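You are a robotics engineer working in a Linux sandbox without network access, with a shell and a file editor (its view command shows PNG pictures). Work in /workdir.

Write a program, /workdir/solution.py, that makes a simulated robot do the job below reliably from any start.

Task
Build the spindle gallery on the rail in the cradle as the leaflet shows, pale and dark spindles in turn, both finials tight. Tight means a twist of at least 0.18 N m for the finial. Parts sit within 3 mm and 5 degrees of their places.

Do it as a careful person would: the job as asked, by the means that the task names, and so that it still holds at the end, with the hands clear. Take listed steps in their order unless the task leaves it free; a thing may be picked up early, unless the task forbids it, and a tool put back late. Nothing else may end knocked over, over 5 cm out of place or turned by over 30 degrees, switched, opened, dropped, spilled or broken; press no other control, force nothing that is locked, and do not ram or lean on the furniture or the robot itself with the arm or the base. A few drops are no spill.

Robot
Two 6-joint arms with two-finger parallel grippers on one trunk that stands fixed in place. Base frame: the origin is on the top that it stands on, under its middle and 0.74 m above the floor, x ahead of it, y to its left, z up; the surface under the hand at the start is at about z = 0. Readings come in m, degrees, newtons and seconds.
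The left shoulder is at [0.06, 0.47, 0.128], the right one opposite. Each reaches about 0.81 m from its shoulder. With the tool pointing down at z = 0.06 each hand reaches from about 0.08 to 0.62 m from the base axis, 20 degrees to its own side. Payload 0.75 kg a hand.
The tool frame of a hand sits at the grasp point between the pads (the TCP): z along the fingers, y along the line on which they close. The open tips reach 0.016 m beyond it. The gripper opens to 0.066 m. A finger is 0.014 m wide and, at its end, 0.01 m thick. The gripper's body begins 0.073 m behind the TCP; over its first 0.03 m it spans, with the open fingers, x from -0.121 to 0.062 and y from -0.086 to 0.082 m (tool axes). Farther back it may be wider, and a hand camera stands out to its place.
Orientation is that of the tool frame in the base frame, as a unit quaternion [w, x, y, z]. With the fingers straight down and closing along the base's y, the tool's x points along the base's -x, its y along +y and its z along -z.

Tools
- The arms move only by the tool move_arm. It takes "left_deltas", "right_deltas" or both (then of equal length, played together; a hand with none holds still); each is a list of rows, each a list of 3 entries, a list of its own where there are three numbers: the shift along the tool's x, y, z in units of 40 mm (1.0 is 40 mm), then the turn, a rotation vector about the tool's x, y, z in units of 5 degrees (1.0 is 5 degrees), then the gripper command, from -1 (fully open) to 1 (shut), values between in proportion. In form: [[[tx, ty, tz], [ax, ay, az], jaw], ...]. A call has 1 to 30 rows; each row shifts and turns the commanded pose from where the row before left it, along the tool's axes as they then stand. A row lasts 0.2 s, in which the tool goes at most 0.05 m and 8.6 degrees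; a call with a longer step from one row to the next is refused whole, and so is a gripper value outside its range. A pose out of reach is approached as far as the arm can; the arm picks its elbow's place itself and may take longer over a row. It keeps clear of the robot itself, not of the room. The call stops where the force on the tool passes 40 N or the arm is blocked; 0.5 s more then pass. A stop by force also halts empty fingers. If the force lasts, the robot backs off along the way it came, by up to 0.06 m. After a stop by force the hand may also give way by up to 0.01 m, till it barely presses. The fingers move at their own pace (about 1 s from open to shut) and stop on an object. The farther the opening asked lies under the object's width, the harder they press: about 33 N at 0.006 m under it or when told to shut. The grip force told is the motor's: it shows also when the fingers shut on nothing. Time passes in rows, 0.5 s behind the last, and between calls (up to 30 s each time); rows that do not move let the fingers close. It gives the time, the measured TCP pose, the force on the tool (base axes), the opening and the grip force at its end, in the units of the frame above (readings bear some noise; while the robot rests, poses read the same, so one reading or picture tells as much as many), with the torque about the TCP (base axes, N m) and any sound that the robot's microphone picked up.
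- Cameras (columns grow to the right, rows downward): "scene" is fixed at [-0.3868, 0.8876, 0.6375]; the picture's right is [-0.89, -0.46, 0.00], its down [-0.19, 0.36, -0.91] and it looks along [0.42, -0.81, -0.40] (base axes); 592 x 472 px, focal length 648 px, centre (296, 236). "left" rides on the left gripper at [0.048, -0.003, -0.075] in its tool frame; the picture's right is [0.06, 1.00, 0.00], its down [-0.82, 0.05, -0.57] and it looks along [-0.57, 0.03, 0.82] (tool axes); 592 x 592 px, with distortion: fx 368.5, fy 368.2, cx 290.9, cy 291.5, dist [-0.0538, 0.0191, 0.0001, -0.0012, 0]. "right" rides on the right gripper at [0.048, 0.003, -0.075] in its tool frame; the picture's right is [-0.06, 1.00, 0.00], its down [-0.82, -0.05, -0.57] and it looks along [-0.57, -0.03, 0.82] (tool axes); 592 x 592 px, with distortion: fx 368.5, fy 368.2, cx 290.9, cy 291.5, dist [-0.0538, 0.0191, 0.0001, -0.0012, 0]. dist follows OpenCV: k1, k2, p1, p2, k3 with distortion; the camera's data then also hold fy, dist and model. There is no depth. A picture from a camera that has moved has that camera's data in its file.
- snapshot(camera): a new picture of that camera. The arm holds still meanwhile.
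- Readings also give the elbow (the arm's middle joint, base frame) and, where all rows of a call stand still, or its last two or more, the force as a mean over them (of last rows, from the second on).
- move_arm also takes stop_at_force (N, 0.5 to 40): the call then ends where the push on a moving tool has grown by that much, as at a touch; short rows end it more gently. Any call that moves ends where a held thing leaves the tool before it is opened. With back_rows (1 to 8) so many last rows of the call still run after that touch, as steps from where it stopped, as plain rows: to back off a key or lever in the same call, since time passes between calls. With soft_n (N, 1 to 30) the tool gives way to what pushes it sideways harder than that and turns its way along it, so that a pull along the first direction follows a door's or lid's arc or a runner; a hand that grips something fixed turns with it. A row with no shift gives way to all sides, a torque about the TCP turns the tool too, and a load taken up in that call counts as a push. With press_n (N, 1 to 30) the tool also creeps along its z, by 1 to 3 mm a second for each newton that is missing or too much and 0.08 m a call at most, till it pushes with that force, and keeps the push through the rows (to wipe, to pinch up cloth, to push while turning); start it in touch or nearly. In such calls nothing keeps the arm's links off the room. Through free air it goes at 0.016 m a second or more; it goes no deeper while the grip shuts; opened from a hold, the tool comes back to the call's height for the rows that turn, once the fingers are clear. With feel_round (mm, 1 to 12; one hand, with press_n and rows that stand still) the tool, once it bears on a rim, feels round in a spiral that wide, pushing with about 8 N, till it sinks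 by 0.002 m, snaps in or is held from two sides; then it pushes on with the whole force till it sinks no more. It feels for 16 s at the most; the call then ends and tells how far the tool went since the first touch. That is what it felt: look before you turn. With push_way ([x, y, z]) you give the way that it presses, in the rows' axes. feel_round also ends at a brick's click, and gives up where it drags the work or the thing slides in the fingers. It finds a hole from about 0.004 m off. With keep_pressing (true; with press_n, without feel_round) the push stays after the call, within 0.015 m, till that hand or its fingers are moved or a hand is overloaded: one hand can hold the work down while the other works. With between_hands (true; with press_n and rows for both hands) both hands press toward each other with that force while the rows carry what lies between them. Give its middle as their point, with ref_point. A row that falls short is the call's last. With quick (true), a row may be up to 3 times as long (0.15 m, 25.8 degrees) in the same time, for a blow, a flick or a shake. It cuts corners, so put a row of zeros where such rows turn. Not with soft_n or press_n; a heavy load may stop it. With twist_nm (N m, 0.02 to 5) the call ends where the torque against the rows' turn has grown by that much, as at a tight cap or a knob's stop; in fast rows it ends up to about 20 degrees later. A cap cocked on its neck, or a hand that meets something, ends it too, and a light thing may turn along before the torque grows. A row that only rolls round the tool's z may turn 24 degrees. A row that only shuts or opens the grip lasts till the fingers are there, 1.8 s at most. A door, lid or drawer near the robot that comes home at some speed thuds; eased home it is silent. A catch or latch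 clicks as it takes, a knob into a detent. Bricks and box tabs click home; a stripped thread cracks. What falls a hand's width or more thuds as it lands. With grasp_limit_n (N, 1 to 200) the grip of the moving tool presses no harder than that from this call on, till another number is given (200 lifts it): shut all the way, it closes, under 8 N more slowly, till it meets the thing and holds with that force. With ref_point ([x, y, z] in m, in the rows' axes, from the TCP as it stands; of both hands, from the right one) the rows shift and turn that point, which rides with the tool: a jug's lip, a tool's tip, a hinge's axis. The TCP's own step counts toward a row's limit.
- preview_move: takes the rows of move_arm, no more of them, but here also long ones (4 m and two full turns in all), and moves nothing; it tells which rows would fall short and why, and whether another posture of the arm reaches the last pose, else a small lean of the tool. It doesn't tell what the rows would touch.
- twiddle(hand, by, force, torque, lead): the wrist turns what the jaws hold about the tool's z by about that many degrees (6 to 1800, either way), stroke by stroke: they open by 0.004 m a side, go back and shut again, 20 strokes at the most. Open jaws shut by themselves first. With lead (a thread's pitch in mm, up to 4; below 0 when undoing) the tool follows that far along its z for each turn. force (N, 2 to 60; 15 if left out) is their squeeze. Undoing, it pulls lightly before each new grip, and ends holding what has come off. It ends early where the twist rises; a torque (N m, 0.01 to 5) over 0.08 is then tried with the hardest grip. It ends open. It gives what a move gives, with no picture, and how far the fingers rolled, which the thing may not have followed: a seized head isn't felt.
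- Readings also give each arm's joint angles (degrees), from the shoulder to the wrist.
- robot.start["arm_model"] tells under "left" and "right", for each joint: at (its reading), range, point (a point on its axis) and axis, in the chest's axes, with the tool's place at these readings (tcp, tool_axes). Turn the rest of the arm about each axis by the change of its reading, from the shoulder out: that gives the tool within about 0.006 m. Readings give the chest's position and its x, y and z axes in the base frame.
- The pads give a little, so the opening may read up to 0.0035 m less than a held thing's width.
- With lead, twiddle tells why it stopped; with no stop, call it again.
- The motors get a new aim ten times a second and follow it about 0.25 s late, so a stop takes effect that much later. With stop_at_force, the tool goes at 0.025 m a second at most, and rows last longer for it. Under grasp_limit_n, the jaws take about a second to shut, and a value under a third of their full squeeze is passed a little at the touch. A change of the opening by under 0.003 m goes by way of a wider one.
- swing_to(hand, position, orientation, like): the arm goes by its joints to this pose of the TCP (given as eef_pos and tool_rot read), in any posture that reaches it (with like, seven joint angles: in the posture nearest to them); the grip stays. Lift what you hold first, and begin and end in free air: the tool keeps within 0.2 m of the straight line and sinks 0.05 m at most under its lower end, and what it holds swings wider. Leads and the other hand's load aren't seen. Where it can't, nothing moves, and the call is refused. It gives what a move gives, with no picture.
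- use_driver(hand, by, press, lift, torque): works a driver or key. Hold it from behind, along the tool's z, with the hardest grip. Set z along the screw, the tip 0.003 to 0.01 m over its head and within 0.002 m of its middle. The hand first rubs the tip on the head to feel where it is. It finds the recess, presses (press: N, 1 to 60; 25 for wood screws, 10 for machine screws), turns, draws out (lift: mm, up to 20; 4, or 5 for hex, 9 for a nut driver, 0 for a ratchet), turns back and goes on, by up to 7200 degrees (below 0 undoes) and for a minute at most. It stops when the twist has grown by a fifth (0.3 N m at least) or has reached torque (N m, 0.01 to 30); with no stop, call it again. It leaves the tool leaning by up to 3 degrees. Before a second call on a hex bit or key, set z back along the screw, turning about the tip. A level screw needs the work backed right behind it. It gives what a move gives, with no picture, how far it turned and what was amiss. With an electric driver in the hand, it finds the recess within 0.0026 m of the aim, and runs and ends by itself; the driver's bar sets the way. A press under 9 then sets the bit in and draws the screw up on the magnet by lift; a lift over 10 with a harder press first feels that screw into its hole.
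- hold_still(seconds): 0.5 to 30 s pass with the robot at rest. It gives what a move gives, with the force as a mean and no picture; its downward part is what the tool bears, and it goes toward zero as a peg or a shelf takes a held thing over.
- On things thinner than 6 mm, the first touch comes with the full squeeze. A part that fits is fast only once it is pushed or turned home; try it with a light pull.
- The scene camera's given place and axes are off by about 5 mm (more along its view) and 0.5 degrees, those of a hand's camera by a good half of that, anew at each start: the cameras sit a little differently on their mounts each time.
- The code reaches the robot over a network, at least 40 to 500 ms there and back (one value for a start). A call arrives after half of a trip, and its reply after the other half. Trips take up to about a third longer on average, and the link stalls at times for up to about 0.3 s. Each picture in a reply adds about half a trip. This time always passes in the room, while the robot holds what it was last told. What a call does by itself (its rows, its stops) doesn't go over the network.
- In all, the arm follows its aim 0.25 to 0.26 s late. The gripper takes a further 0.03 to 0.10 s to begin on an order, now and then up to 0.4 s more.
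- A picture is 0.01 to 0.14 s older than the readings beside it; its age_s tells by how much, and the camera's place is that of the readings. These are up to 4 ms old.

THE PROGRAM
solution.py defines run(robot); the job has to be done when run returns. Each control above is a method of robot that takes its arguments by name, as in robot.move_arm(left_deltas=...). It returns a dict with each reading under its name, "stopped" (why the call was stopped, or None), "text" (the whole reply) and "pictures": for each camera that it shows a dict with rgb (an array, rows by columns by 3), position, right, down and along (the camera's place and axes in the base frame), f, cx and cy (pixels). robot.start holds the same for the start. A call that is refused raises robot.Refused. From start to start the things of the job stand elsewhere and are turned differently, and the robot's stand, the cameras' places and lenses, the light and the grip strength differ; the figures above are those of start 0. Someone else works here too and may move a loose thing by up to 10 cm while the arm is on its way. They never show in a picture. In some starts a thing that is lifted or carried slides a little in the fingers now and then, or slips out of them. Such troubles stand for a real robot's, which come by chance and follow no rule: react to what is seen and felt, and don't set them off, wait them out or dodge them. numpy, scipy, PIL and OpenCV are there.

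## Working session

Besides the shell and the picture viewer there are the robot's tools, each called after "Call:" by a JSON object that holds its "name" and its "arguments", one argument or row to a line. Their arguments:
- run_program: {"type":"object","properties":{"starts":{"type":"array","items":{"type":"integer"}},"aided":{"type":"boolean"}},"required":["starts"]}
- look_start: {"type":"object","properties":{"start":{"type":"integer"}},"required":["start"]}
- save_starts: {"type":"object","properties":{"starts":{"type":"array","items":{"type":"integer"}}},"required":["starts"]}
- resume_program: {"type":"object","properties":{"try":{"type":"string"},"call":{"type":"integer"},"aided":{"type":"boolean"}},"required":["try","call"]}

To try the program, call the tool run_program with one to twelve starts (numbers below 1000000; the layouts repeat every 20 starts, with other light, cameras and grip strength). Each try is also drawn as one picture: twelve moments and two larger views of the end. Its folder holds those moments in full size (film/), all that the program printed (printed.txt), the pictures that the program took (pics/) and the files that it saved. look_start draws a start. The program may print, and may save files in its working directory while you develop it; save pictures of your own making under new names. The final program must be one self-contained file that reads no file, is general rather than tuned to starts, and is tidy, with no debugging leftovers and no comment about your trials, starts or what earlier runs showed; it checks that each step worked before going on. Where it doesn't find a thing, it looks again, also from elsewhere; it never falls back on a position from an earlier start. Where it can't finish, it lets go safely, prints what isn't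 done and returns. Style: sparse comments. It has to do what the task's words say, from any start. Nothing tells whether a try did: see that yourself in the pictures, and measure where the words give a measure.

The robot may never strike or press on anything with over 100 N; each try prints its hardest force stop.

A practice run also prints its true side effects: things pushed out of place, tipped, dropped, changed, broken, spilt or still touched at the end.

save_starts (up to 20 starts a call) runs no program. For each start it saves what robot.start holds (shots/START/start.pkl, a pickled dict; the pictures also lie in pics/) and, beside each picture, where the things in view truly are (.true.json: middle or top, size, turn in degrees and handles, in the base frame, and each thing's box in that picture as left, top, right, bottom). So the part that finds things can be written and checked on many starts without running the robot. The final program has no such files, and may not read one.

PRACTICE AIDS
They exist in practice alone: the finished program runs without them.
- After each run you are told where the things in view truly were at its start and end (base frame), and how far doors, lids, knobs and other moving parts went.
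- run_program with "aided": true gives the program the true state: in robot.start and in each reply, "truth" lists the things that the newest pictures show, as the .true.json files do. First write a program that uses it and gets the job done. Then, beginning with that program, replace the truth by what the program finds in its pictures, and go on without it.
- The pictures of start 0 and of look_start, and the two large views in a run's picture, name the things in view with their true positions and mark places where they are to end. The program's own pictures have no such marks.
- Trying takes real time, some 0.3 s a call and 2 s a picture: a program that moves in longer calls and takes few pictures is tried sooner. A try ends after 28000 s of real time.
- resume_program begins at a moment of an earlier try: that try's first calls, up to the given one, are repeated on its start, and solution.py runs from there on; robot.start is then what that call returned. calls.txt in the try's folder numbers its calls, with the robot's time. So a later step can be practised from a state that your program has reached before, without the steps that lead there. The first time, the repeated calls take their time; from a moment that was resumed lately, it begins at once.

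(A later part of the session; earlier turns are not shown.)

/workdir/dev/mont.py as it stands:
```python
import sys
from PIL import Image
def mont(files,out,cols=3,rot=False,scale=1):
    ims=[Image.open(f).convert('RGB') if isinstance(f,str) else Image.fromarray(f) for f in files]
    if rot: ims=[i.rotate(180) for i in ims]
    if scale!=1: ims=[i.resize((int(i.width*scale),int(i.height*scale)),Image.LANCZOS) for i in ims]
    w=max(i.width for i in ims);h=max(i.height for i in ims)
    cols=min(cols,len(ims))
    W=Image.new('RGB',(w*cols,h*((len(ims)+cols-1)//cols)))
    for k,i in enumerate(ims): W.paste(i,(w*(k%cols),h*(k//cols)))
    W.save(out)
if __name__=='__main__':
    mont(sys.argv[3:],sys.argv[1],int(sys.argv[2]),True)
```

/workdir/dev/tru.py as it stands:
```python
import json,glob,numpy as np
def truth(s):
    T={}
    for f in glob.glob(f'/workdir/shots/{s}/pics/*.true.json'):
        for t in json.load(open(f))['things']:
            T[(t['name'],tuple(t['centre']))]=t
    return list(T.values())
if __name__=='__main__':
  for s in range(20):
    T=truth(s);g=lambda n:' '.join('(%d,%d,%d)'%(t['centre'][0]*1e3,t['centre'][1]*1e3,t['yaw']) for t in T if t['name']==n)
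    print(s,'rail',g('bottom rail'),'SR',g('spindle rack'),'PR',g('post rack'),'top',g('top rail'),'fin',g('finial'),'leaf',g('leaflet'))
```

```bash
cd /workdir; sed -n 1,290p src/g_job.py
```

```text
# ---------------------------------------------------------------- finding things

LOOKOUTS = ((170, 140, 0), (280, 160, 0), (270, 340, 0), (80, 250, 0), (140, 260, -90), (200, 10, 0),
            (380, 280, 0), (330, 450, 0), (170, 400, -60))
CRUISE = 115


class Scout:
    """Moves the arms about, one at a time, and keeps the map up to date."""

    def __init__(self, robot):
        self.world = World()
        self.arms = {side: Arm(robot, self.world, side) for side in SHOULDER}
        self.rail, self.leaflet, self.spindle_rack, self.post_rack, self.top = (
            Thing(self.world, kind) for kind in ("rail", "leaflet", "spindle rack", "post rack", "top rail"))
        self.posts = [Thing(self.world, "post") for _ in POST_PLACES]
        self.spindles = [Thing(self.world, "spindle") for _ in SPINDLE_PLACES]
        self.finials = [Thing(self.world, "finial") for _ in range(2)]
        self.racks = {self.post_rack: POST_PLACES, self.spindle_rack: SPINDLE_PLACES}
        for (rack, places), parts in zip(self.racks.items(), (self.posts, self.spindles)):
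            for part, T in zip(parts, places):
                part.put(rack, T, IN_HOLE)
        self.views, self.busy = [], None

    def load(self, arm):
        return next((t for t in self.world.things if t.parent is arm), None)

    def hull(self, arm):
        part = self.load(arm)
        return Crowd([(np.eye(4), hand_solids(arm.width))] + ([(part.local, SOLIDS[part.kind])] if part else []))

    def travel(self, arm, goal):
        """Up, across at the lowest height that is clear, and down."""
        if self.busy not in (arm, None):
            self.park(self.busy)
        self.busy, hand = arm, self.hull(arm)
        room, here, routes = obstacles(self.world), arm.place, []
        least = max(T[2, 3] + max(CRUISE - apply(T, hand.points)[:, 2].min(), 0) for T in (here, goal))
        for z in np.arange(least, max(least + 1, 345), 20):
            A, B = (within_reach(arm.side, pose(z=z - T[2, 3]) @ T) for T in (here, goal))
            routes.append((min(room.gap(hand, T) for T in path(arm.side, A, B, 20)), A, B))
            if routes[-1][0] >= 15:
                break
        _, A, B = max(routes, key=lambda r: r[0])
        arm.move(*[T for T, end in ((A, here), (B, goal)) if norm(T - end) > 1], goal, step=30 if self.load(arm) else 40)

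    def park(self, arm):
        self.busy = None
        self.travel(arm, rest_pose(arm.side))
        self.busy = None

    def vantage(self, arm, T, point):
        """T, drawn back to bring a point into the camera's view, as far as there is room."""
        room, along = obstacles(self.world), (T @ arm.mount)[:2, 2]
        back = pose(*-25 * along / norm(along))
        for _ in range(6):
            ray = apply(inv(T @ arm.mount), point)
            if ray[2] > 0.83 * norm(ray) or room.gap(self.hull(arm), back @ T) < 12 or not reachable(arm.side, back @ T):
                break
            T = back @ T
        return T

    def lookout(self, side, x, y, yaw=0):
        arm = self.arms[side]
        self.travel(arm, pose(x, y, 300, rz=yaw) @ DOWN)
        if arm.width < 64 and not self.load(arm):
            arm.grip(FULL_OPENING)
        view = arm.look()
        if arm.width > 64:
            self.world.calibrate(view)
        self.anchor(view)
        self.views.append(view)

    def lookouts(self, side):
        sign = 1 if side == "left" else -1
        return [(side, x, sign * y, sign * yaw) for x, y, yaw in LOOKOUTS]

    def anchor(self, view):
        self.arms[view.side].advance(view.q)
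        view.camera = self.arms[view.side].camera(view)
        if self.rail.known and self.world.in_sight(view, self.rail) > 150:
            self.world.observe(view, self.rail, least=0.7)

    def vacancies(self, part):
        """The berths in which a lost part may stand."""
        return []

    def guesses(self, thing):
        """Where a thing may be, as (holder, pose, spread)."""
        for berth in sorted(self.vacancies(thing), key=lambda b: norm(berth_place(b)[:2, 3] - thing.last[:2, 3]))[:3]:
            yield *berth, (0.2, 0.2, 2, 0.3, 0.3, 0.3)
        pattern = PATTERNS[thing.kind]
        for score, T in self.world.search(self.views, pattern):
            if pattern.turns == 180 and T[:2, 0] @ thing.last[:2, 0] < 0:
                T = T @ pose(rz=180)
            for rest in pattern.rests if score > 0.5 else ():
                yield None, T @ rest, ON_TABLE

    def locate(self, thing):
        """Searches the pictures at hand for a thing and checks each guess against its outline."""
        before, best = self.world.save(), (0.6, None)
        for guess in self.guesses(thing):
            thing.put(*guess)
            if thing is self.leaflet:
                return True
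            shares = [0]
            for view in sorted(self.views, key=lambda v: -self.world.in_sight(v, thing))[:2]:
                self.arms[view.side].advance(view.q)
                shares.append(self.world.observe(view, thing, least=0.6, widest=10) or 0)
                if shares[-1] >= 0.6:
                    break
            print("  guess", thing.kind, unpose(thing.place).round(), np.round(shares, 2))
            best = max(best, (shares[-1], self.world.save()), key=lambda b: b[0])
            self.world.restore(before)
            if best[0] > 0.88:
                break
        if best[1]:
            self.world.restore(best[1])
        return thing.known

    def find(self, thing):
        """Looks from one place after another, those near where the thing was last seen first."""
        near = thing.last[:2, 3]
        spots = self.lookouts("left") + self.lookouts("right")
        spots.sort(key=lambda spot: norm(near - (spot[1] + 40, spot[2])))
        for spot in spots:
            self.lookout(*spot)
            if self.locate(thing):
                return
        raise Trouble(f"the {thing.kind} is nowhere to be seen")

    def survey(self):
        for arm in self.arms.values():
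            arm.move(pose(z=max(290 - arm.place[2, 3], 5)) @ arm.place)
        self.park(self.arms["left"])
        for side in ("right", "left"):
            for spot in self.lookouts(side)[3::-1]:
                self.lookout(*spot)
        self.chart()

    def chart(self):
        if not (self.rail.known or self.locate(self.rail)):
            self.find(self.rail)
        for view in sorted(self.views, key=lambda v: -self.world.in_sight(v, self.rail)):
            self.anchor(view)
        for thing in (self.leaflet, *self.racks, self.top, *self.finials):
            if not (thing.known or self.locate(thing)):
                self.find(thing)

    def sort_spindles(self):
        """Tells the rack's places apart: three dark spindles, four pale ones and an empty hole."""
        rack, tones = self.spindle_rack, [[] for _ in self.spindles]
        arm = self.arms["left" if rack.place[1, 3] > 0 else "right"]
        for dx, dy in ((-20, 0), (10, 40), (10, -40), (-50, 0)):
            self.travel(arm, pose(rack.place[0, 3] + dx, rack.place[1, 3] + dy, 250) @ DOWN)
            view = arm.look()
            self.see(view, rack)
            to_camera = inv(view.camera)
            order = sorted(range(len(self.spindles)), key=lambda i: -norm((to_camera @ self.spindles[i].place)[:3, 3]))
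            bodies = moved(to_camera @ rack.place, SHAPES[rack.kind][1:2])
            for i in order:
                bodies += moved(to_camera @ self.spindles[i].place, [("hole", [lathe((3, -28))]), ("pale", SPINDLE[:3])])
            hidden = [(None, pieces) for _, pieces in moved(inv(arm.mount), finger_bodies(view.width))]
            light = np.log(view.image + 10).mean(-1)
            labels = view.paint(bodies + hidden)[0]
            wood = np.median(light[labels == 1])
            for k, i in enumerate(order):
                hole = view.paint(bodies[:2 * k + 2] + [(None, [])] + bodies[2 * k + 3:] + hidden)[0] == 2 * k + 2
                body = labels == 2 * k + 3
                if hole.sum() > 12 and body.sum() > 60:
                    tones[i].append((np.median(light[body]) - wood, np.median(light[hole]) - wood))
            if all(tones):
                body, hole = np.array([np.mean(t, 0) for t in tones]).T
                order = np.argsort(body)
                rest = order[3:][np.argsort(hole[order[3:]])]
                if body[order[3]] - body[order[2]] > 0.2 and hole[rest[1]] - hole[rest[0]] > 0.15:
                    for i, spindle in enumerate(self.spindles):
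                        spindle.kind = "dark" if i in order[:3] else "pale"
                    self.spindles.pop(rest[0]).lose()
                    return
        raise Trouble("the spindles cannot be told apart")

    def see(self, view, thing, least=0.5):
        """Brings the place of a thing on the table up to date."""
        if thing is self.rail:
            for doubt in (0, 1):
                self.arms[view.side].bias.loosen(doubt * np.array([0.3, 0.5, 0.5, 1.5, 1.5, 1.5]))
                share = self.world.observe(view, thing, least=0.55)
                if share is None or share >= 0.55:
                    return
            raise Trouble("the rail is not where it was expected")
        else:
            thing.loosen((1.5, 1.5, 0, 0, 0, 0.7))
            share = self.world.follow(view, thing, (10, 10, 0.2, 0.15, 0.15, 6))
            if (share or 0) < least:
                thing.lose()
                raise Trouble(f"the {thing.kind} is not where it was")


# ---------------------------------------------------------------- the job

# For each part: the points that have to find their holes, and how far they sink from there to the seat.
FEET = {"post": ([(0, 0, -49)], 14), "pale": ([(0, 0, -38)], 10), "dark": ([(0, 0, -38)], 10),
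        "top rail": ([(-POST_X, 0, -8), (POST_X, 0, -8)], 27), "finial": ([(0, 0, -18)], 11)}
NUDGES = ((0, 0), (0, 0), (1.5, 0), (-1.5, 0), (0, 1.2), (0, -1.2), (3, 0), (-3, 0))
SLIDES = [pose(x, 0, z, ry=tilt) for x, z, tilt in ((0, -7, 0), (0, 7, 0), (0, 0, 9), (0, 0, -9), (6, 0, 0), (-6, 0, 0),
                                                    (0, -14, 0), (0, 0, 20), (0, 0, -20))]
FINIAL_Z, STROKE = 117, 150


def misfit(part, berth):
    """How far the part's feet are from their places in a berth: x, y and z for each."""
    feet = FEET[part.kind][0]
    return apply(inv(berth_place(berth)) @ part.place, feet) - feet


def carrier(part, berth, x=0, y=0, z=0):
    """The pose of the tool that holds the part at that offset from a berth."""
    return berth_place(berth) @ pose(x, y, z) @ inv(part.local)


class Job(Scout):
    def __init__(self, robot):
        super().__init__(robot)
        self.steps, self.tight, self.aim, self.shunned = [], set(), None, []

    @property
    def done(self):
        """The parts of the first steps, as far as these are finished."""
        parts = []
        for kind, seat in self.steps:
            part = self.occupant(seat)
            if not part or misfit(part, seat)[:, 2].max() > 2.2 or kind == "finial" and part not in self.tight:
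                break
            parts.append(part)
        return parts

    def penalty(self, side, T, width):
        """What speaks against a pose of the tool: the robot's own body, or trouble that came there before."""
        offs = [unpose(inv(S) @ T) for other, S in self.shunned if other == side]
        repeats = sum(norm(off[:3]) < 15 and norm(off[3:]) < 12 for off in offs)
        return 4 * repeats + (0, 5, 15, np.inf)[self.arms[side].cramp(T, width)]

    def list_steps(self):
        """The leaflet's order; within each step, the seats that are hardest to reach come first."""
        rightward = 1 if self.rail.place[1, 0] < 0 else -1
        rows = (("post", (-POST_X, POST_X), 62), ("pale", (90, 30, -30, -90), 55), ("dark", (60, 0, -60), 55),
                ("top rail", (0,), 91), ("finial", (-POST_X, POST_X), FINIAL_Z))
        self.steps = [(kind, Berth(self.rail, pose(rightward * x, 0, z))) for kind, xs, z in rows for x in xs]

    def occupant(self, berth):
        place = berth_place(berth)[:3, 3]
        return next((t for t in self.world.things if t.parent is berth.holder and t.known
                     and norm(t.place[:3, 3] - place) < 14), None)

    def vacancies(self, part):
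        holes = [Berth(rack, T) for rack, places in self.racks.items() for T in places
                 if part.kind in COLUMNS and rack.known and (rack is self.post_rack) == (part.kind == "post")]
        seats = [seat for kind, seat in self.steps if kind == part.kind]
        return [berth for berth in seats + holes if not self.occupant(berth)]

    def stopovers(self, planner, part):
        if part.kind not in COLUMNS:
            return planner.table_berths(part, PATTERNS[part.kind].rests[0] @ pose(rz=90))
        return [berth for berth in self.vacancies(part) if berth is not self.steps[len(self.done)][1]]

    def pick(self, route):
        arm, part, G = self.arms[route.side], route.part, route.grasp
        support, opening, self.aim = part.parent or part, GRIPS[part.kind][1], (arm.side, route.begin @ G)
        part.put(part.parent, part.local @ inv(part.place) @ route.begin,
                 IN_HOLE if part.parent else (3, 3, 0.2, 0.15, 0.15, 1))
        hover = pose(z=max(145 - (part.place @ G)[2, 3], 60)) @ part.place @ G
        self.travel(arm, self.vantage(arm, hover, part.place[:3, 3]))
        arm.grip(opening)
        view = arm.look()
        if self.world.in_sight(view, support) > 20:
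            self.see(view, support, 0.55)
        above = pose(z=hover[2, 3] - (part.place @ G)[2, 3]) @ part.place @ G
        if norm(above[:2, 3] - arm.place[:2, 3]) > 20:
            self.travel(arm, above)
        for height in (35, 12, 0, 10, 0, 10, 0):
            arm.move(pose(z=height) @ part.place @ G, step=15)
            self.see(arm.look(), support, 0.4)
            off = unpose(inv(part.place @ G) @ arm.place)
            if height == 0 and norm(off[:2]) < 2 and abs(off[2]) < 2.5:
                break
        if norm(off[:3]) > 5:
            raise Trouble(f"the hand does not get to the {part.kind}")
        self.close_on(arm, part)
        local = inv(arm.place) @ part.place
```

```bash
cd /workdir; sed -n 290,560p src/g_job.py; cat dev/dbg.py dev/st.py dev/ed.py dev/fault.py
```

```text
        local = inv(arm.place) @ part.place
        local[1, 3] = 0
        part.put(arm, local, (1.5, 1, 1.5, 3, 3, 2 if GRIPS[part.kind][3] > 15 else 0.1))
        arm.move(pose(z=16) @ arm.place, step=8)
        arm.move(pose(z=35) @ arm.place, step=15)
        self.check_hold(arm, part)

    def close_on(self, arm, part, force=200):
        arm.grip(0, grasp_limit_n=force)
        if abs(arm.width + 1.2 - GRIPS[part.kind][0]) > 2.8:
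            part.lose()
            raise Trouble(f"the fingers missed the {part.kind}")

    def check_hold(self, arm, part):
        """Takes a picture and measures in it how the part lies in the fingers."""
        view = arm.look()
        if arm.empty:
            raise Trouble(f"the {part.kind} has slipped out")
        part.loosen((0.2, 0.05, 0.2, 0.1, 0.4, 0.05))
        self.world.follow(view, part, (2.5, 0.5, 3, 0.7, 4, 0.5), SLIDES)
        return view

    def sight(self, arm, part, berth):
        view = self.check_hold(arm, part)
        self.see(view, berth.holder, 0.3)
        return misfit(part, berth)

    def line_up(self, arm, part, berth, nudge, heights):
        for height in heights:
            arm.move(carrier(part, berth, *nudge, height), step=10)
            off = self.sight(arm, part, berth)
            print("  hover", off.round(1).tolist())
            if height < heights[0] and norm(off[:, :2] - nudge, axis=1).max() < 0.9:
                break

    def push(self, arm, part, berth, nudge, height, enough):
        """Lowers the held part till it meets something. Gives how high its feet then are over their seats."""
        arrived = arm.move(carrier(part, berth, *nudge, height), step=1.5, stop_at_force=14)
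        off = self.sight(arm, part, berth)
        print("  pushed", off.round(1).tolist(), arrived)
        if off[:, 2].max() > enough and (height < 0 or not arrived):  # the joints' friction alone can end a guarded move
            arm.press(5)
            off = self.sight(arm, part, berth)
            print("  pressed", off.round(1).tolist())
        return off[:, 2].max()

    def insert(self, arm, part, berth):
        """Lines the held part up over its holes and pushes it in; a finial only as far as its thread."""
        depth = FEET[part.kind][1]
        aim, enough = {"top rail": (depth - 8, depth - 3), "finial": (-4, 7)}.get(part.kind, (-4, 1.2))
        self.aim = arm.side, carrier(part, berth)
        self.travel(arm, carrier(part, berth, z=depth + 22))
        for nudge in NUDGES:
            self.sight(arm, part, berth)
            for y in (35, -35) if part is self.top else ():  # it hides the gallery from straight above
                arm.move(carrier(part, berth, 0, y, depth + 18), step=15)
                self.sight(arm, part, berth)
            self.line_up(arm, part, berth, nudge, depth + np.array([10, 5, 4, 4, 4]))
            height = self.push(arm, part, berth, nudge, aim, enough)
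            if height < depth - 3:
                return
            print("! retry", part.kind, height.round(1))
            arm.move(pose(z=max(depth + 18 - height, 12)) @ arm.place, step=8)
        raise Trouble(f"the {part.kind} does not go into its seat")

    def lower_on_tenons(self, arm, part, berth):
        """Brings the top rail, which is on the studs, down over the ends of the spindles."""
        for nudge in NUDGES:
            off = misfit(part, berth)
            if off[:, 2].max() < 12 or norm(off[:, :2] - nudge, axis=1).max() > 1.5:
                self.line_up(arm, part, berth, nudge, (18, 15))
            if self.push(arm, part, berth, nudge, -4, 1.2) < 7:
                return
            print("! tenons")
        raise Trouble("the top rail does not go over the spindles")

    def set_down(self, arm, part, berth):
        def tool(height):
            return pose(z=height) @ berth.local @ inv(part.local)

        self.travel(arm, tool(40))
        self.anchor(self.check_hold(arm, part))
        arm.move(tool(12), step=10)
        arm.move(tool(-8), step=1.5, stop_at_force=12)

    def let_go(self, arm, part):
        """Lays the held part on a clear spot of the table, however it sits in the fingers."""
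        lowest = apply(arm.place, self.hull(arm).points)[:, 2].min()
        rest = pose(*-part.place[:2, 3], 5 - lowest) @ part.place
        tools = [berth.local @ inv(part.local) for berth in Planner(self.world, self.penalty).table_berths(part, rest)]
        goal = next((T for T in tools if reachable(arm.side, T)), None)
        if goal is None:
            raise Trouble(f"there is no place to leave the {part.kind}")
        self.travel(arm, pose(z=25) @ goal)
        arm.move(pose(z=-12) @ goal, step=1.5, stop_at_force=12)
        arm.grip(GRIPS[part.kind][1])
        part.lose()
        arm.move(pose(z=60) @ arm.place, step=15)

    def deliver(self, arm, part, berths):
        """Takes the held part to the first of the berths that its grasp allows, and leaves it there."""
        planner = Planner(self.world, self.penalty)
        options = (planner.leave(arm.side, part, inv(part.local), b) for b in berths + self.stopovers(planner, part))
        berth = next((b for cost, b in options if cost < np.inf), None)
        if berth is None:
            self.let_go(arm, part)
        elif berth.holder is None:
            self.set_down(arm, part, berth)
            arm.grip(GRIPS[part.kind][0] + 14)
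            part.put(None, pose(*(part.place - berth.local)[:2, 3]) @ berth.local, (3, 3, 0.2, 0.15, 0.15, 1))
            arm.move(pose(z=40) @ arm.place, step=15)
            self.see(arm.look(), part)
        elif part.kind == "finial":
            self.insert(arm, part, berth)
            arm.roll(STROKE - arm.q[5], twist_nm=0.08, grasp_limit_n=15, press_n=5)
            part.put(self.rail, berth.local @ pose(z=5), (0.2, 0.2, 1.5, 0.2, 0.2, 0.1))
        else:
            self.insert(arm, part, berth)
            if part is self.top:
                self.lower_on_tenons(arm, part, berth)
            arm.grip(GRIPS[part.kind][0] + 10)
            part.put(*berth, IN_HOLE)
            arm.move(pose(z=30) @ arm.place, step=15)
            self.confirm(arm, part)

    def confirm(self, arm, part):
        """Measures how a part that was let go stands in its holes."""
        view = arm.look()
        self.see(view, part.parent, 0.3)
        part.loosen((0.2, 0.2, 1.5, 0.2, 0.3, 0.1))
        share = self.world.follow(view, part, (0.4, 0.4, 5, 0.4, 1, 0.2))
        print("  confirm", part.kind, share, part.value.round(1))
        if share is not None and share < 0.3:
            part.lose()
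            raise Trouble(f"the {part.kind} does not stand where it was left")

    def regrip(self, arm, finial, force):
        """Opens, rises, winds the wrist back and takes the finial afresh. Gives the finial's height over its seat."""
        def tool(height):
            return pose(*finial.place[:3, 3] + (0, 0, height), rz=heading(arm.place @ DOWN)) @ grasp("finial")

        arm.grip(40)
        arm.move(tool(16), step=10)
        arm.roll(-STROKE - arm.q[5])
        for heights in ((0,), (10, 0), (10, 0), ()):
            view = arm.look()
            self.see(view, self.rail)
            finial.loosen((0.1, 0.1, 1, 0, 0, 0))
            if (self.world.follow(view, finial, (0.5, 0.5, 4, 0.5, 0.5, 0.1)) or 0) < 0.3:
                finial.lose()
                raise Trouble("the finial is not on its stud")
            off = unpose(inv(tool(0)) @ arm.place)
            print("  finial at", round(finial.local[2, 3] - FINIAL_Z, 2), "hand off", off.round(1))
            if norm(off[:2]) < 1.8 and abs(off[2]) < 2.5:
                break
            for height in heights:
                arm.move(tool(height), step=10)
        self.close_on(arm, finial, force)
        return finial.local[2, 3] - FINIAL_Z

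    def screw(self, finial):
        """Runs a finial down its stud with a light grip, then tightens it with the full one."""
        arm = self.arms[min(SHOULDER, key=lambda side: stretch(side, finial.place @ DOWN))]
        arm = self.busy if self.busy and norm(self.busy.place[:3, 3] - finial.place[:3, 3]) < 25 else arm
        if norm(arm.place[:3, 3] - finial.place[:3, 3]) > 25:
            self.travel(arm, pose(*finial.place[:3, 3] + (0, 0, 45)) @ grasp("finial"))
            self.see(arm.look(), self.rail)
        snug, strokes = False, 0
        for count in range(24):
            height = self.regrip(arm, finial, 200 if snug else 15)
            if not (snug and height < 1.5):
                feed = {"press_n": 5} if height > 4 and count % 3 == 2 else {"sink": 0.8}
                snug = not arm.roll(STROKE - arm.q[5], twist_nm=0.08, grasp_limit_n=15, **feed)
            elif arm.roll(49, step=5, twist_nm=max(0.25 - 0.02 * strokes, 0.19)):  # slipping pads creep off in long strokes
                strokes += 1
            else:
                print("  tight", arm.reply[arm.side + "_ft_torque"], arm.q[5].round(1), arm.reply["stopped"][:150])
                arm.press(5)
                arm.grip(48)
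                arm.move(pose(z=45) @ arm.place, step=15)
                self.confirm(arm, finial)
                return self.tight.add(finial)
        raise Trouble("the finial does not come tight")

    def advance(self):
        """Does the next thing that the state of the work calls for."""
        if not self.steps:
            self.survey()
            return self.list_steps()
        if len(self.spindles) == len(SPINDLE_PLACES) and self.spindle_rack.known:
            return self.sort_spindles()
        kind, seat = self.steps[len(self.done)]
        if self.busy and self.load(self.busy):
            return self.deliver(self.busy, self.load(self.busy), [seat])
        for thing in (*self.racks, self.top, *self.finials, *self.posts, *self.spindles):
            if not thing.known:
                self.views = []
                return self.find(thing)
        part = self.occupant(seat)
        if part and kind == "finial":
            return self.screw(part)
        planner = Planner(self.world, self.penalty)
        parts = [part] if part else [t for t in self.world.things if t.kind == kind and t.known and t not in self.done]
        route = planner.plan(parts, seat, lambda part: self.stopovers(planner, part))
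        if not route:
            raise Trouble(f"there is no way to bring the {kind} to its seat")
        print(kind, route.side, round(route.cost, 1), "lean", round(180 - lean(route.grasp)), route.berth.local[:3, 3])
        self.pick(route)
        self.deliver(self.arms[route.side], route.part, [route.berth, seat])

    def back_off(self):
        """Lifts the hand out of the work, and notes it if a part has left the fingers."""
        arm = self.busy
        if self.aim:
            self.shunned.append(self.aim)
        if arm:
            part = self.load(arm)
            if part and arm.empty:
                part.lose()
            if not self.load(arm):
                arm.grip(arm.width + 10)
            arm.move(pose(z=np.clip(200 - arm.place[2, 3], 10, 70)) @ arm.place, step=15)
            if self.rail.known:
                x, y = self.rail.place[:2, 3]
                self.lookout(arm.side, x - 30, y + np.sign(SHOULDER[arm.side][1]) * 110)

    def work(self):
        troubled, troubles, furthest = False, 0, 0
        for _ in range(100):
            try:
                if troubled:
                    self.back_off()
                troubled, self.aim = False, None
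                self.advance()
            except Trouble as trouble:
                print("! Trouble:", trouble)
                troubled, troubles = True, troubles + 1
            if len(self.done) > furthest:
                troubles, furthest = 0, len(self.done)
            if troubles > 6 or self.steps and len(self.done) == len(self.steps):
                break

    def leave(self):
        """Ends with the hands empty and clear of the work."""
        for _ in range(3):
            try:
                arm = self.busy
                if arm and self.load(arm) and not arm.empty:
                    self.let_go(arm, self.load(arm))
                return arm and self.park(arm)
            except Trouble as trouble:
                print("! Trouble:", trouble)


def run(robot):
    job = Job(robot)
    job.work()
    job.leave()
    if not job.steps:
        print("Not done: the parts were not all found, so nothing was built")
    for kind, _ in job.steps[len(job.done):]:
        print("Not done:", kind)


# ---- debug
import os, time, pickle, builtins
_T0=time.time();_LOG=open('dbg.txt','w');_MV=open('moves.txt','w');_N=[0];_CLK=[0]
def _p(*a):
    print_(*a,file=_LOG);_LOG.flush()
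print_=builtins.print
def print(*a):
    _p('##',*a)
    if str(a[0]).startswith(('Not','!')): print_(*a)
np.set_printoptions(suppress=True,linewidth=200,precision=2)
_look=Arm.look
def look(self):
    v=_look(self);_N[0]+=1;v.n=_N[0];v.marks=None;_MV.write(repr(('look',self.side,v.q.round(3).tolist()))+'\n')
    _p('look',v.n,self.side,'t',self.reply['clock'],'at',self.place[:3,3].round(1),'w',round(self.width,1))
    if SAVE: pickle.dump((self.world.x,self.world.P,[(t.kind,getattr(t.parent,'side',None) or (t.parent and self.world.things.index(t.parent)),t.base) for t in self.world.things],v.q,v.width,self.side),open(f'st{v.n:03d}.pkl','wb'))
    return v
Arm.look=look
_fit=View.fit
def fit(self,M0,S,scene,widest=20):
    r=_fit(self,M0,S,scene,widest);x,S1,share,n=r.step,r.spread,(r.share,r.lengthwise),r.count
    self.last=(x,S,S1,share,n)
    if n>=12:
        P,N,st=self.outline(*scene(M0@pose(*x)))
        if len(P):
            uv=self.project(P);off,tr=self.edges(uv,N,st,3);ok=(tr>.5)&(abs(off)<.9+.4*self.f[0]/P[:,2])
            if self.marks is None: self.marks=[]
            self.marks.append((uv,ok))
            im=cv2.resize(np.clip(self.image,0,255).astype(np.uint8),None,fx=2,fy=2,interpolation=cv2.INTER_LINEAR)
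            for uv,ok in self.marks[-3:]:
                for u,o in zip(uv,ok): cv2.circle(im,(int((u[0]*2+.5)*16),int((u[1]*2+.5)*16)),18,(0,255,0) if o else (255,0,0),-1,cv2.LINE_AA,4)
            cv2.imwrite(f'v{self.n:03d}.jpg',im[::-1,::-1,::-1],[1,85])
    return r
View.fit=fit
_obs=World.observe
def observe(self,view,thing,**k):
    s=_obs(self,view,thing,**k);x,S,S1,share,n=view.last
    _p('   fit',view.n,thing.kind,'held' if thing.held else '',s if s is None else round(s,2),np.array(share),n,'step',x,'sd',np.sqrt(np.diag(S1)),*(['local',unpose(inv(DOWN)@thing.local)] if thing.held else []))
    return s
World.observe=observe
_send=Arm.send
def send(self,commands,**o):
    q0=self.q.copy();c0=self.command.copy();r=_send(self,commands,**o)
    _MV.write(repr((self.side,c0.round(3).tolist(),q0.round(3).tolist(),[c.round(3).tolist() for c in commands[-6:]],len(commands),self.q.round(3).tolist(),r,o,self.slack.round(2).tolist()))+'\n');_MV.flush()
    _p('   send',self.side[0],len(commands),o or '','->',self.place[:3,3].round(1),'F',self.reply[self.side+'_ft_force'],'w',round(self.width,1),(self.reply['stopped'] or '')[:130])
    return r
Arm.send=send
_loc=Scout.locate
def locate(self,t):
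    r=_loc(self,t);_p('locate',t.kind,r,*([t.place[:3,3].round(1),round(heading(t.place),1)] if r else []));return r
Scout.locate=locate
_run=run
def run(robot):
    try: _run(robot)
    finally: print_('real',round(time.time()-_T0),'cpu',round(time.process_time()),'looks',_N[0])
SAVE=True
_ls=Job.list_steps
def list_steps(self):
    _ls(self);self.steps=[s for s in self.steps if s[0] not in SKIP]
Job.list_steps=list_steps
_roll=Arm.roll
def roll(self,d,*a,**o):
    r=_roll(self,d,*a,**o);_p('   roll',round(d),o,'q5',self.q[5].round(1),'T',self.reply[self.side+'_ft_torque'],'F',self.reply[self.side+'_ft_force'],'w',round(self.width,1),(self.reply['stopped'] or '')[:100]);return r
Arm.roll=roll
_fol=World.follow
def follow(self,view,thing,*a):
    b=thing.base;l=thing.local;s=_fol(self,view,thing,*a)
    if thing.base is not b: print('! shifted',view.n,thing.kind,'held' if thing.held else '',s and round(s,2),unpose(inv(l)@thing.local).round(1))
    return s
World.follow=follow
SKIP=()
_press=Arm.press
def press(self,f):
    z=self.place[:3,3];_press(self,f);_p('   press',(self.place[:3,3]-z).round(1),'F',self.reply[self.side+'_ft_force'],self.reply['stopped'],self.reply['text'][:0])
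Arm.press=press
exec(open('/workdir/dev/u.py').read())
def restore(run,n):
    x,P,things,q,width,side=pickle.load(open(f'/workdir/runs/{run}/st{n:03d}.pkl','rb'))
    W=World();H={s:Hand(W,s) for s in SHOULDER}
    for k,p,b in things: Thing(W,k)
    for t,(k,p,b) in zip(W.things,things): t.parent=H[p] if isinstance(p,str) else None if p is None else W.things[p];t.base=b
    W.x,W.P=x,P
    f=sorted(g for g in glob.glob(f'/workdir/runs/{run}/pics/*.png') if '/000_' not in g)[n-1]
    v=View(side,loadpic(f),width);H[side].q=H[side].last_seen=v.q;v.camera=H[side].camera(v);v.n=n
    return W,v
def sub(f,a,b,n=1):
    f='/workdir/'+f;s=open(f).read();assert s.count(a)>=1,(f,a)
    assert n==0 or s.count(a)==1,('many',f,a)
    open(f,'w').write(s.replace(a,b))

# ---- practice only: the debug build lets go of one part itself, to rehearse picking it up again
import random
KINDS=__KINDS__
FAULT=[random.Random(os.urandom(8)).choice(KINDS)]
def list_steps(self):
    _ls(self);k=FAULT[0][0];print('! FAULT',FAULT,os.getcwd())
    self.steps=[s for s in self.steps if s[0]=='post' and k=='finial'][:1]+[s for s in self.steps if s[0]==k][:1]
Job.list_steps=list_steps
_del=Job.deliver
def deliver(self,arm,part,berths):
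    if FAULT and FAULT[0][0]==part.kind:
        _,phase=FAULT.pop()
        T=arm.place;goal=pose(z=50)@carrier(part,berths[0]);goal[:3,:3]=T[:3,:3]
        if phase=='high': arm.move(pose(z=40)@T)
        if phase=='mid':
            M=between(T,goal,0.5);M[2,3]=175;self.travel(arm,M)
        if phase=='hover':
            b=Planner(self.world,self.penalty).leave(arm.side,part,inv(part.local),berths[0])[1]
            self.travel(arm,carrier(part,b,z=FEET[part.kind][1]+22))
        arm.grip(arm.width+8);arm.grip(0)
        print('! let go at',part.place[:3,3].round())
        raise Trouble('rehearsal')
    _del(self,arm,part,berths)
Job.deliver=deliver
```

```bash
cd /workdir; cat dev/u.py; ls runs | tail -20; grep -n "look 11[0-9]\|fit 11[0-9]\|look 12[0-9]\|fit 12[0-9]\|##" runs/022_start120/dbg.txt | sed -n 95,175p | cut -c1-220
```

```text
import os;os.environ['OMP_NUM_THREADS']='1';os.environ['OPENBLAS_NUM_THREADS']='1'
import glob,json,pickle,sys,time
sys.path.insert(0,'/workdir/dev')
for _f in sorted(glob.glob('/workdir/src/[a-z]_*.py')): exec(compile(open(_f).read(),_f,'exec'))
from mont import mont
from tru import truth
from PIL import Image
np.set_printoptions(suppress=True,linewidth=170,precision=2)
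def loadpic(f):
    p=json.load(open(f[:-4]+'.json'));p['rgb']=np.array(Image.open(f).convert('RGB'));return p
def snaps(run):
    L=pickle.load(open(f'/workdir/runs/{run}/log.pkl','rb'))
    return [(side,d) for w,side,d in L if w=='snap']
def canvas(v,k=2,gamma=1):
    return cv2.resize((255*(np.clip(v.image,0,255)/255)**gamma).astype(np.uint8),None,fx=k,fy=k,interpolation=cv2.INTER_CUBIC)
def dots(img,uv,col=(0,255,0),k=2):
    for u in uv:
        if np.abs(u).max()<3000: cv2.circle(img,(int((u[0]*k+(k-1)/2)*16),int((u[1]*k+(k-1)/2)*16)),14,col,-1,cv2.LINE_AA,4)
    return img
def placed(M,shape): return [(c,[apply(M,p) for p in ps]) for c,ps in shape]
018_start118
018_start119
018_start126
018_start131
019_start114
020_start0
021_start0
022_start112
022_start114
022_start116
022_start120
022_start121
022_start123
022_start124
022_start125
022_start127
022_start128
022_start129
022_start130
023_start1
605:   fit 118 rail  0.89 [0.89 0.82] 120 step [ 0.01  0.22 -0.37  0.02  0.13 -0.03] sd [0.83 0.09 0.21 0.38 0.17 0.06]
606:##   hover [[-1.2, -0.3, 30.1], [-1.2, 1.2, 30.2]]
608:look 119 right t 436.0 at [239.1 -92.4 131.2] w 23.3
609:   fit 119 top rail held 0.83 [0.83 0.97] 263 step [-0.04  0.    0.01  0.02 -0.    0.  ] sd [0.55 0.07 0.14 0.56 0.11 0.03] local [  0.    -0.02 -10.22   0.27   0.    -0.31]
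610:   fit 119 top rail held 0.83 [0.83 0.96] 264 step [-0.19  0.    0.02 -0.   -0.02  0.  ] sd [1.22 0.07 0.18 0.64 0.18 0.04] local [ -0.15  -0.02 -10.22   0.25  -0.01  -0.31]
611:   fit 119 rail  0.92 [0.92 0.83] 120 step [ 1.6  -0.01  0.03 -0.01  0.08  0.01] sd [1.32 0.09 0.21 0.38 0.17 0.06]
612:##   hover [[-2.9, 0.1, 29.9], [-2.9, -0.7, 29.9]]
614:look 120 right t 440.1 at [239.8 -89.7 126.8] w 23.3
615:   fit 120 top rail held 0.86 [0.86 0.97] 259 step [-0.02  0.03  0.11 -0.04  1.59  0.  ] sd [0.54 0.06 0.14 0.54 0.11 0.03] local [ -0.01  -0.01 -10.11   0.24   1.53  -0.33]
616:   fit 120 rail  0.94 [0.94 0.96] 106 step [ 0.36  0.21 -0.1  -0.02  0.04  0.  ] sd [1.04 0.09 0.22 0.37 0.18 0.07]
617:##   pushed [[1.1, -0.6, 27.3], [1.0, -1.9, 24.1]] False
619:look 121 right t 443.0 at [240.7 -89.3 127.1] w 23.3
620:   fit 121 top rail held 0.91 [0.91 0.98] 259 step [ 0.07 -0.02  0.32  0.04  0.61  0.07] sd [0.54 0.06 0.15 0.52 0.11 0.03] local [ 0.07 -0.   -9.83  0.28  2.12 -0.29]
621:   fit 121 rail  0.88 [0.88 0.81] 60 step [ 0.16 -0.23 -0.   -0.02 -0.02  0.  ] sd [0.96 0.11 0.28 0.37 0.18 0.08]
622:##   pressed [[1.9, -1.2, 28.3], [1.9, -2.4, 24.0]]
623:## ! retry top rail 28.3
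625:look 122 right t 444.9 at [239.4 -90.2 147.5] w 23.3
626:   fit 122 top rail held 0.88 [0.88 0.98] 259 step [-0.01  0.   -0.08 -0.03 -0.08  0.04] sd [0.54 0.06 0.13 0.5  0.1  0.03] local [ 0.06 -0.   -9.9   0.26  2.05 -0.26]
627:   fit 122 rail  0.9 [0.91 0.8 ] 53 step [-0.03 -0.11 -0.03 -0.04  0.    0.  ] sd [0.89 0.14 0.48 0.34 0.19 0.09]
629:look 123 right t 446.9 at [204.1 -90.5 149.8] w 23.3
630:   fit 123 top rail held 0.87 [0.87 0.97] 240 step [ 0.07  0.01 -0.02 -0.03 -0.01  0.01] sd [0.53 0.06 0.14 0.49 0.11 0.03] local [ 0.12 -0.   -9.92  0.22  2.04 -0.25]
631:   fit 123 rail  0.16 [0.28 0.06] 284 step [ 0.1  -0.14  0.13 -0.05  0.01  0.05] sd [0.43 0.23 0.62 0.23 0.21 0.13]
632:   fit 123 rail  0.89 [0.89 0.86] 274 step [-9.71 -0.21 -0.1   0.05  0.79 -0.14] sd [0.28 0.19 0.52 0.1  0.18 0.11]
634:look 124 right t 450.1 at [273.  -95.  143.7] w 23.3
635:   fit 124 top rail held 0.96 [0.96 0.99] 230 step [ 0.02  0.03  0.12 -0.03  0.05  0.02] sd [0.53 0.06 0.14 0.47 0.1  0.03] local [ 0.15  0.01 -9.82  0.19  2.09 -0.24]
636:   fit 124 rail  0.84 [0.84 0.86] 315 step [ 0.11 -0.52 -0.09  0.07 -0.14  0.2 ] sd [0.21 0.14 0.36 0.09 0.13 0.1 ]
638:look 125 right t 452.8 at [239.3 -91.2 139.4] w 23.3
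639:   fit 125 top rail held 0.88 [0.88 0.97] 258 step [-0.01 -0.02 -0.1  -0.02 -0.04  0.01] sd [0.53 0.06 0.13 0.47 0.1  0.03] local [ 0.14  0.   -9.91  0.17  2.05 -0.23]
640:   fit 125 rail  0.0 [0.89 0.92] 56 step [10.81  0.44  0.07  0.02 -0.01  0.08] sd [1.95 0.19 0.92 0.15 0.24 0.13]
641:   fit 125 rail  0.89 [0.89 0.91] 55 step [ 5.84  0.14  1.8  -0.01 -1.02 -0.06] sd [3.14 0.66 3.64 0.41 0.41 0.16]
642:##   hover [[-3.2, -0.5, 38.4], [-3.2, -0.7, 34.8]]
644:look 126 right t 455.2 at [238.4 -91.9 131.8] w 23.3
645:   fit 126 top rail held 0.79 [0.79 0.96] 258 step [-0.01 -0.01 -0.05 -0.03 -0.02 -0.  ] sd [0.53 0.06 0.14 0.46 0.1  0.03] local [ 0.13 -0.01 -9.96  0.14  2.03 -0.24]
646:   fit 126 top rail held 0.8 [0.8  0.96] 259 step [-0.31 -0.   -0.09 -0.06 -0.08 -0.01] sd [1.32 0.07 0.18 0.64 0.19 0.04] local [-0.17 -0.   -9.99  0.12  1.97 -0.24]
647:   fit 126 rail  0.88 [0.91 0.78] 116 step [ 1.45 -0.05 -1.77  0.06 -0.01  0.05] sd [1.22 0.09 0.27 0.38 0.22 0.07]
648:##   hover [[-1.8, -0.1, 33.2], [-1.8, 1.6, 31.8]]
650:look 127 right t 457.6 at [239.7 -92.  130.5] w 23.3
651:   fit 127 top rail held 0.81 [0.81 0.96] 258 step [-0.05 -0.   -0.04 -0.04 -0.03  0.  ] sd [0.53 0.06 0.14 0.45 0.1  0.03] local [  0.07  -0.01 -10.     0.1    2.    -0.24]
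652:   fit 127 top rail held 0.83 [0.83 0.96] 258 step [-0.74  0.01 -0.13 -0.07 -0.17 -0.01] sd [1.32 0.07 0.18 0.64 0.19 0.04] local [ -0.61   0.   -10.06   0.07   1.86  -0.25]
653:   fit 127 rail  0.92 [0.92 0.94] 115 step [ 0.75 -0.3   0.19 -0.02  0.05 -0.  ] sd [1.29 0.09 0.23 0.38 0.2  0.06]
654:##   hover [[-1.2, -0.0, 29.1], [-1.2, -1.0, 29.3]]
656:look 128 right t 459.7 at [240.1 -91.3 131.6] w 23.3
657:   fit 128 top rail held 0.81 [0.81 0.96] 259 step [-0.04  0.01 -0.03 -0.02 -0.02 -0.  ] sd [0.54 0.06 0.14 0.45 0.1  0.03] local [  0.04  -0.01 -10.02   0.08   1.98  -0.24]
658:   fit 128 top rail held 0.79 [0.79 0.96] 259 step [-0.21  0.01  0.   -0.05 -0.03  0.  ] sd [1.33 0.07 0.18 0.64 0.19 0.04] local [-0.13 -0.   -9.98  0.06  1.97 -0.23]
659:   fit 128 rail  0.93 [0.93 0.95] 115 step [0.38 0.1  0.06 0.   0.05 0.06] sd [1.04 0.09 0.22 0.38 0.2  0.07]
660:##   hover [[-0.3, -0.9, 31.3], [-0.3, -1.4, 29.5]]
662:look 129 right t 461.6 at [239.5 -90.6 133.6] w 23.3
663:   fit 129 top rail held 0.82 [0.82 0.96] 258 step [-0.04 -0.01  0.   -0.02 -0.    0.  ] sd [0.54 0.05 0.14 0.44 0.1  0.03] local [ -0.    -0.01 -10.02   0.06   1.98  -0.23]
664:   fit 129 top rail held 0.83 [0.83 0.96] 259 step [-0.19 -0.01  0.05 -0.03  0.    0.01] sd [1.3  0.07 0.18 0.64 0.18 0.04] local [-0.15 -0.01 -9.97  0.05  1.98 -0.23]
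665:   fit 129 rail  0.94 [0.94 0.95] 108 step [ 0.09  0.11  0.36 -0.    0.02  0.01] sd [0.93 0.09 0.21 0.37 0.19 0.07]
666:##   hover [[0.8, -0.4, 32.0], [0.8, -0.9, 32.3]]
672:##   pushed [[0.8, -0.1, 27.3], [0.7, 0.4, 23.4]] False
678:##   pressed [[1.2, -0.8, 27.3], [1.1, 1.2, 23.6]]
679:## ! retry top rail 27.3
697:##   hover [[-1.9, -1.3, 37.6], [-1.9, -1.1, 35.5]]
703:##   hover [[0.8, 1.2, 32.0], [0.8, 1.1, 32.1]]
709:##   hover [[2.2, 0.4, 29.7], [2.2, -0.0, 29.5]]
715:##   pushed [[0.2, -0.0, 28.1], [0.2, -0.1, 22.9]] False
720:## ! shifted 139 top rail held 0.87 [ 0.3 -0.   0.2 -0.   3.3 -0. ]
722:##   pressed [[0.1, -2.2, 28.0], [-0.6, -2.5, 9.3]]
723:## ! retry top rail 28.0
742:##   hover [[-1.1, -0.8, 40.0], [-1.1, -0.3, 40.6]]
748:##   hover [[-0.0, 0.5, 29.9], [-0.1, -0.9, 29.8]]
754:##   hover [[-1.1, 0.6, 32.1], [-1.1, 1.6, 33.2]]
760:##   hover [[-2.9, 1.2, 31.3], [-2.9, 1.3, 29.7]]
767:##   hover [[0.4, -0.7, 31.4], [0.4, -0.6, 31.9]]
773:##   pushed [[-11.7, -1.1, 27.9], [-11.7, -0.9, 24.6]] False
779:##   pressed [[-10.4, -1.6, 27.3], [-10.4, -1.5, 24.7]]
780:## ! retry top rail 27.3
798:##   hover [[-0.8, 1.2, 38.2], [-0.8, 0.9, 38.0]]
804:##   hover [[1.1, 1.4, 30.7], [1.1, 0.4, 30.6]]
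809:##   hover [[2.9, 1.5, 31.3], [2.9, 2.6, 32.5]]
814:##   hover [[-1.1, 2.0, 31.2], [-1.1, 2.4, 32.7]]
820:##   hover [[-1.4, 2.3, 30.1], [-1.4, 1.4, 27.8]]
826:##   pushed [[2.8, -0.8, 26.8], [2.8, -0.4, 25.7]] False
832:##   pressed [[4.1, -1.8, 17.6], [3.9, -1.4, 25.4]]
833:## ! retry top rail 25.4
851:##   hover [[0.2, -2.5, 36.8], [0.2, -3.5, 37.0]]
857:##   hover [[1.9, -0.2, 30.5], [1.9, -0.8, 31.3]]
863:##   hover [[0.6, -1.2, 31.4], [0.6, 0.1, 29.9]]
869:##   hover [[0.2, -1.4, 32.1], [0.2, -1.2, 33.1]]
```

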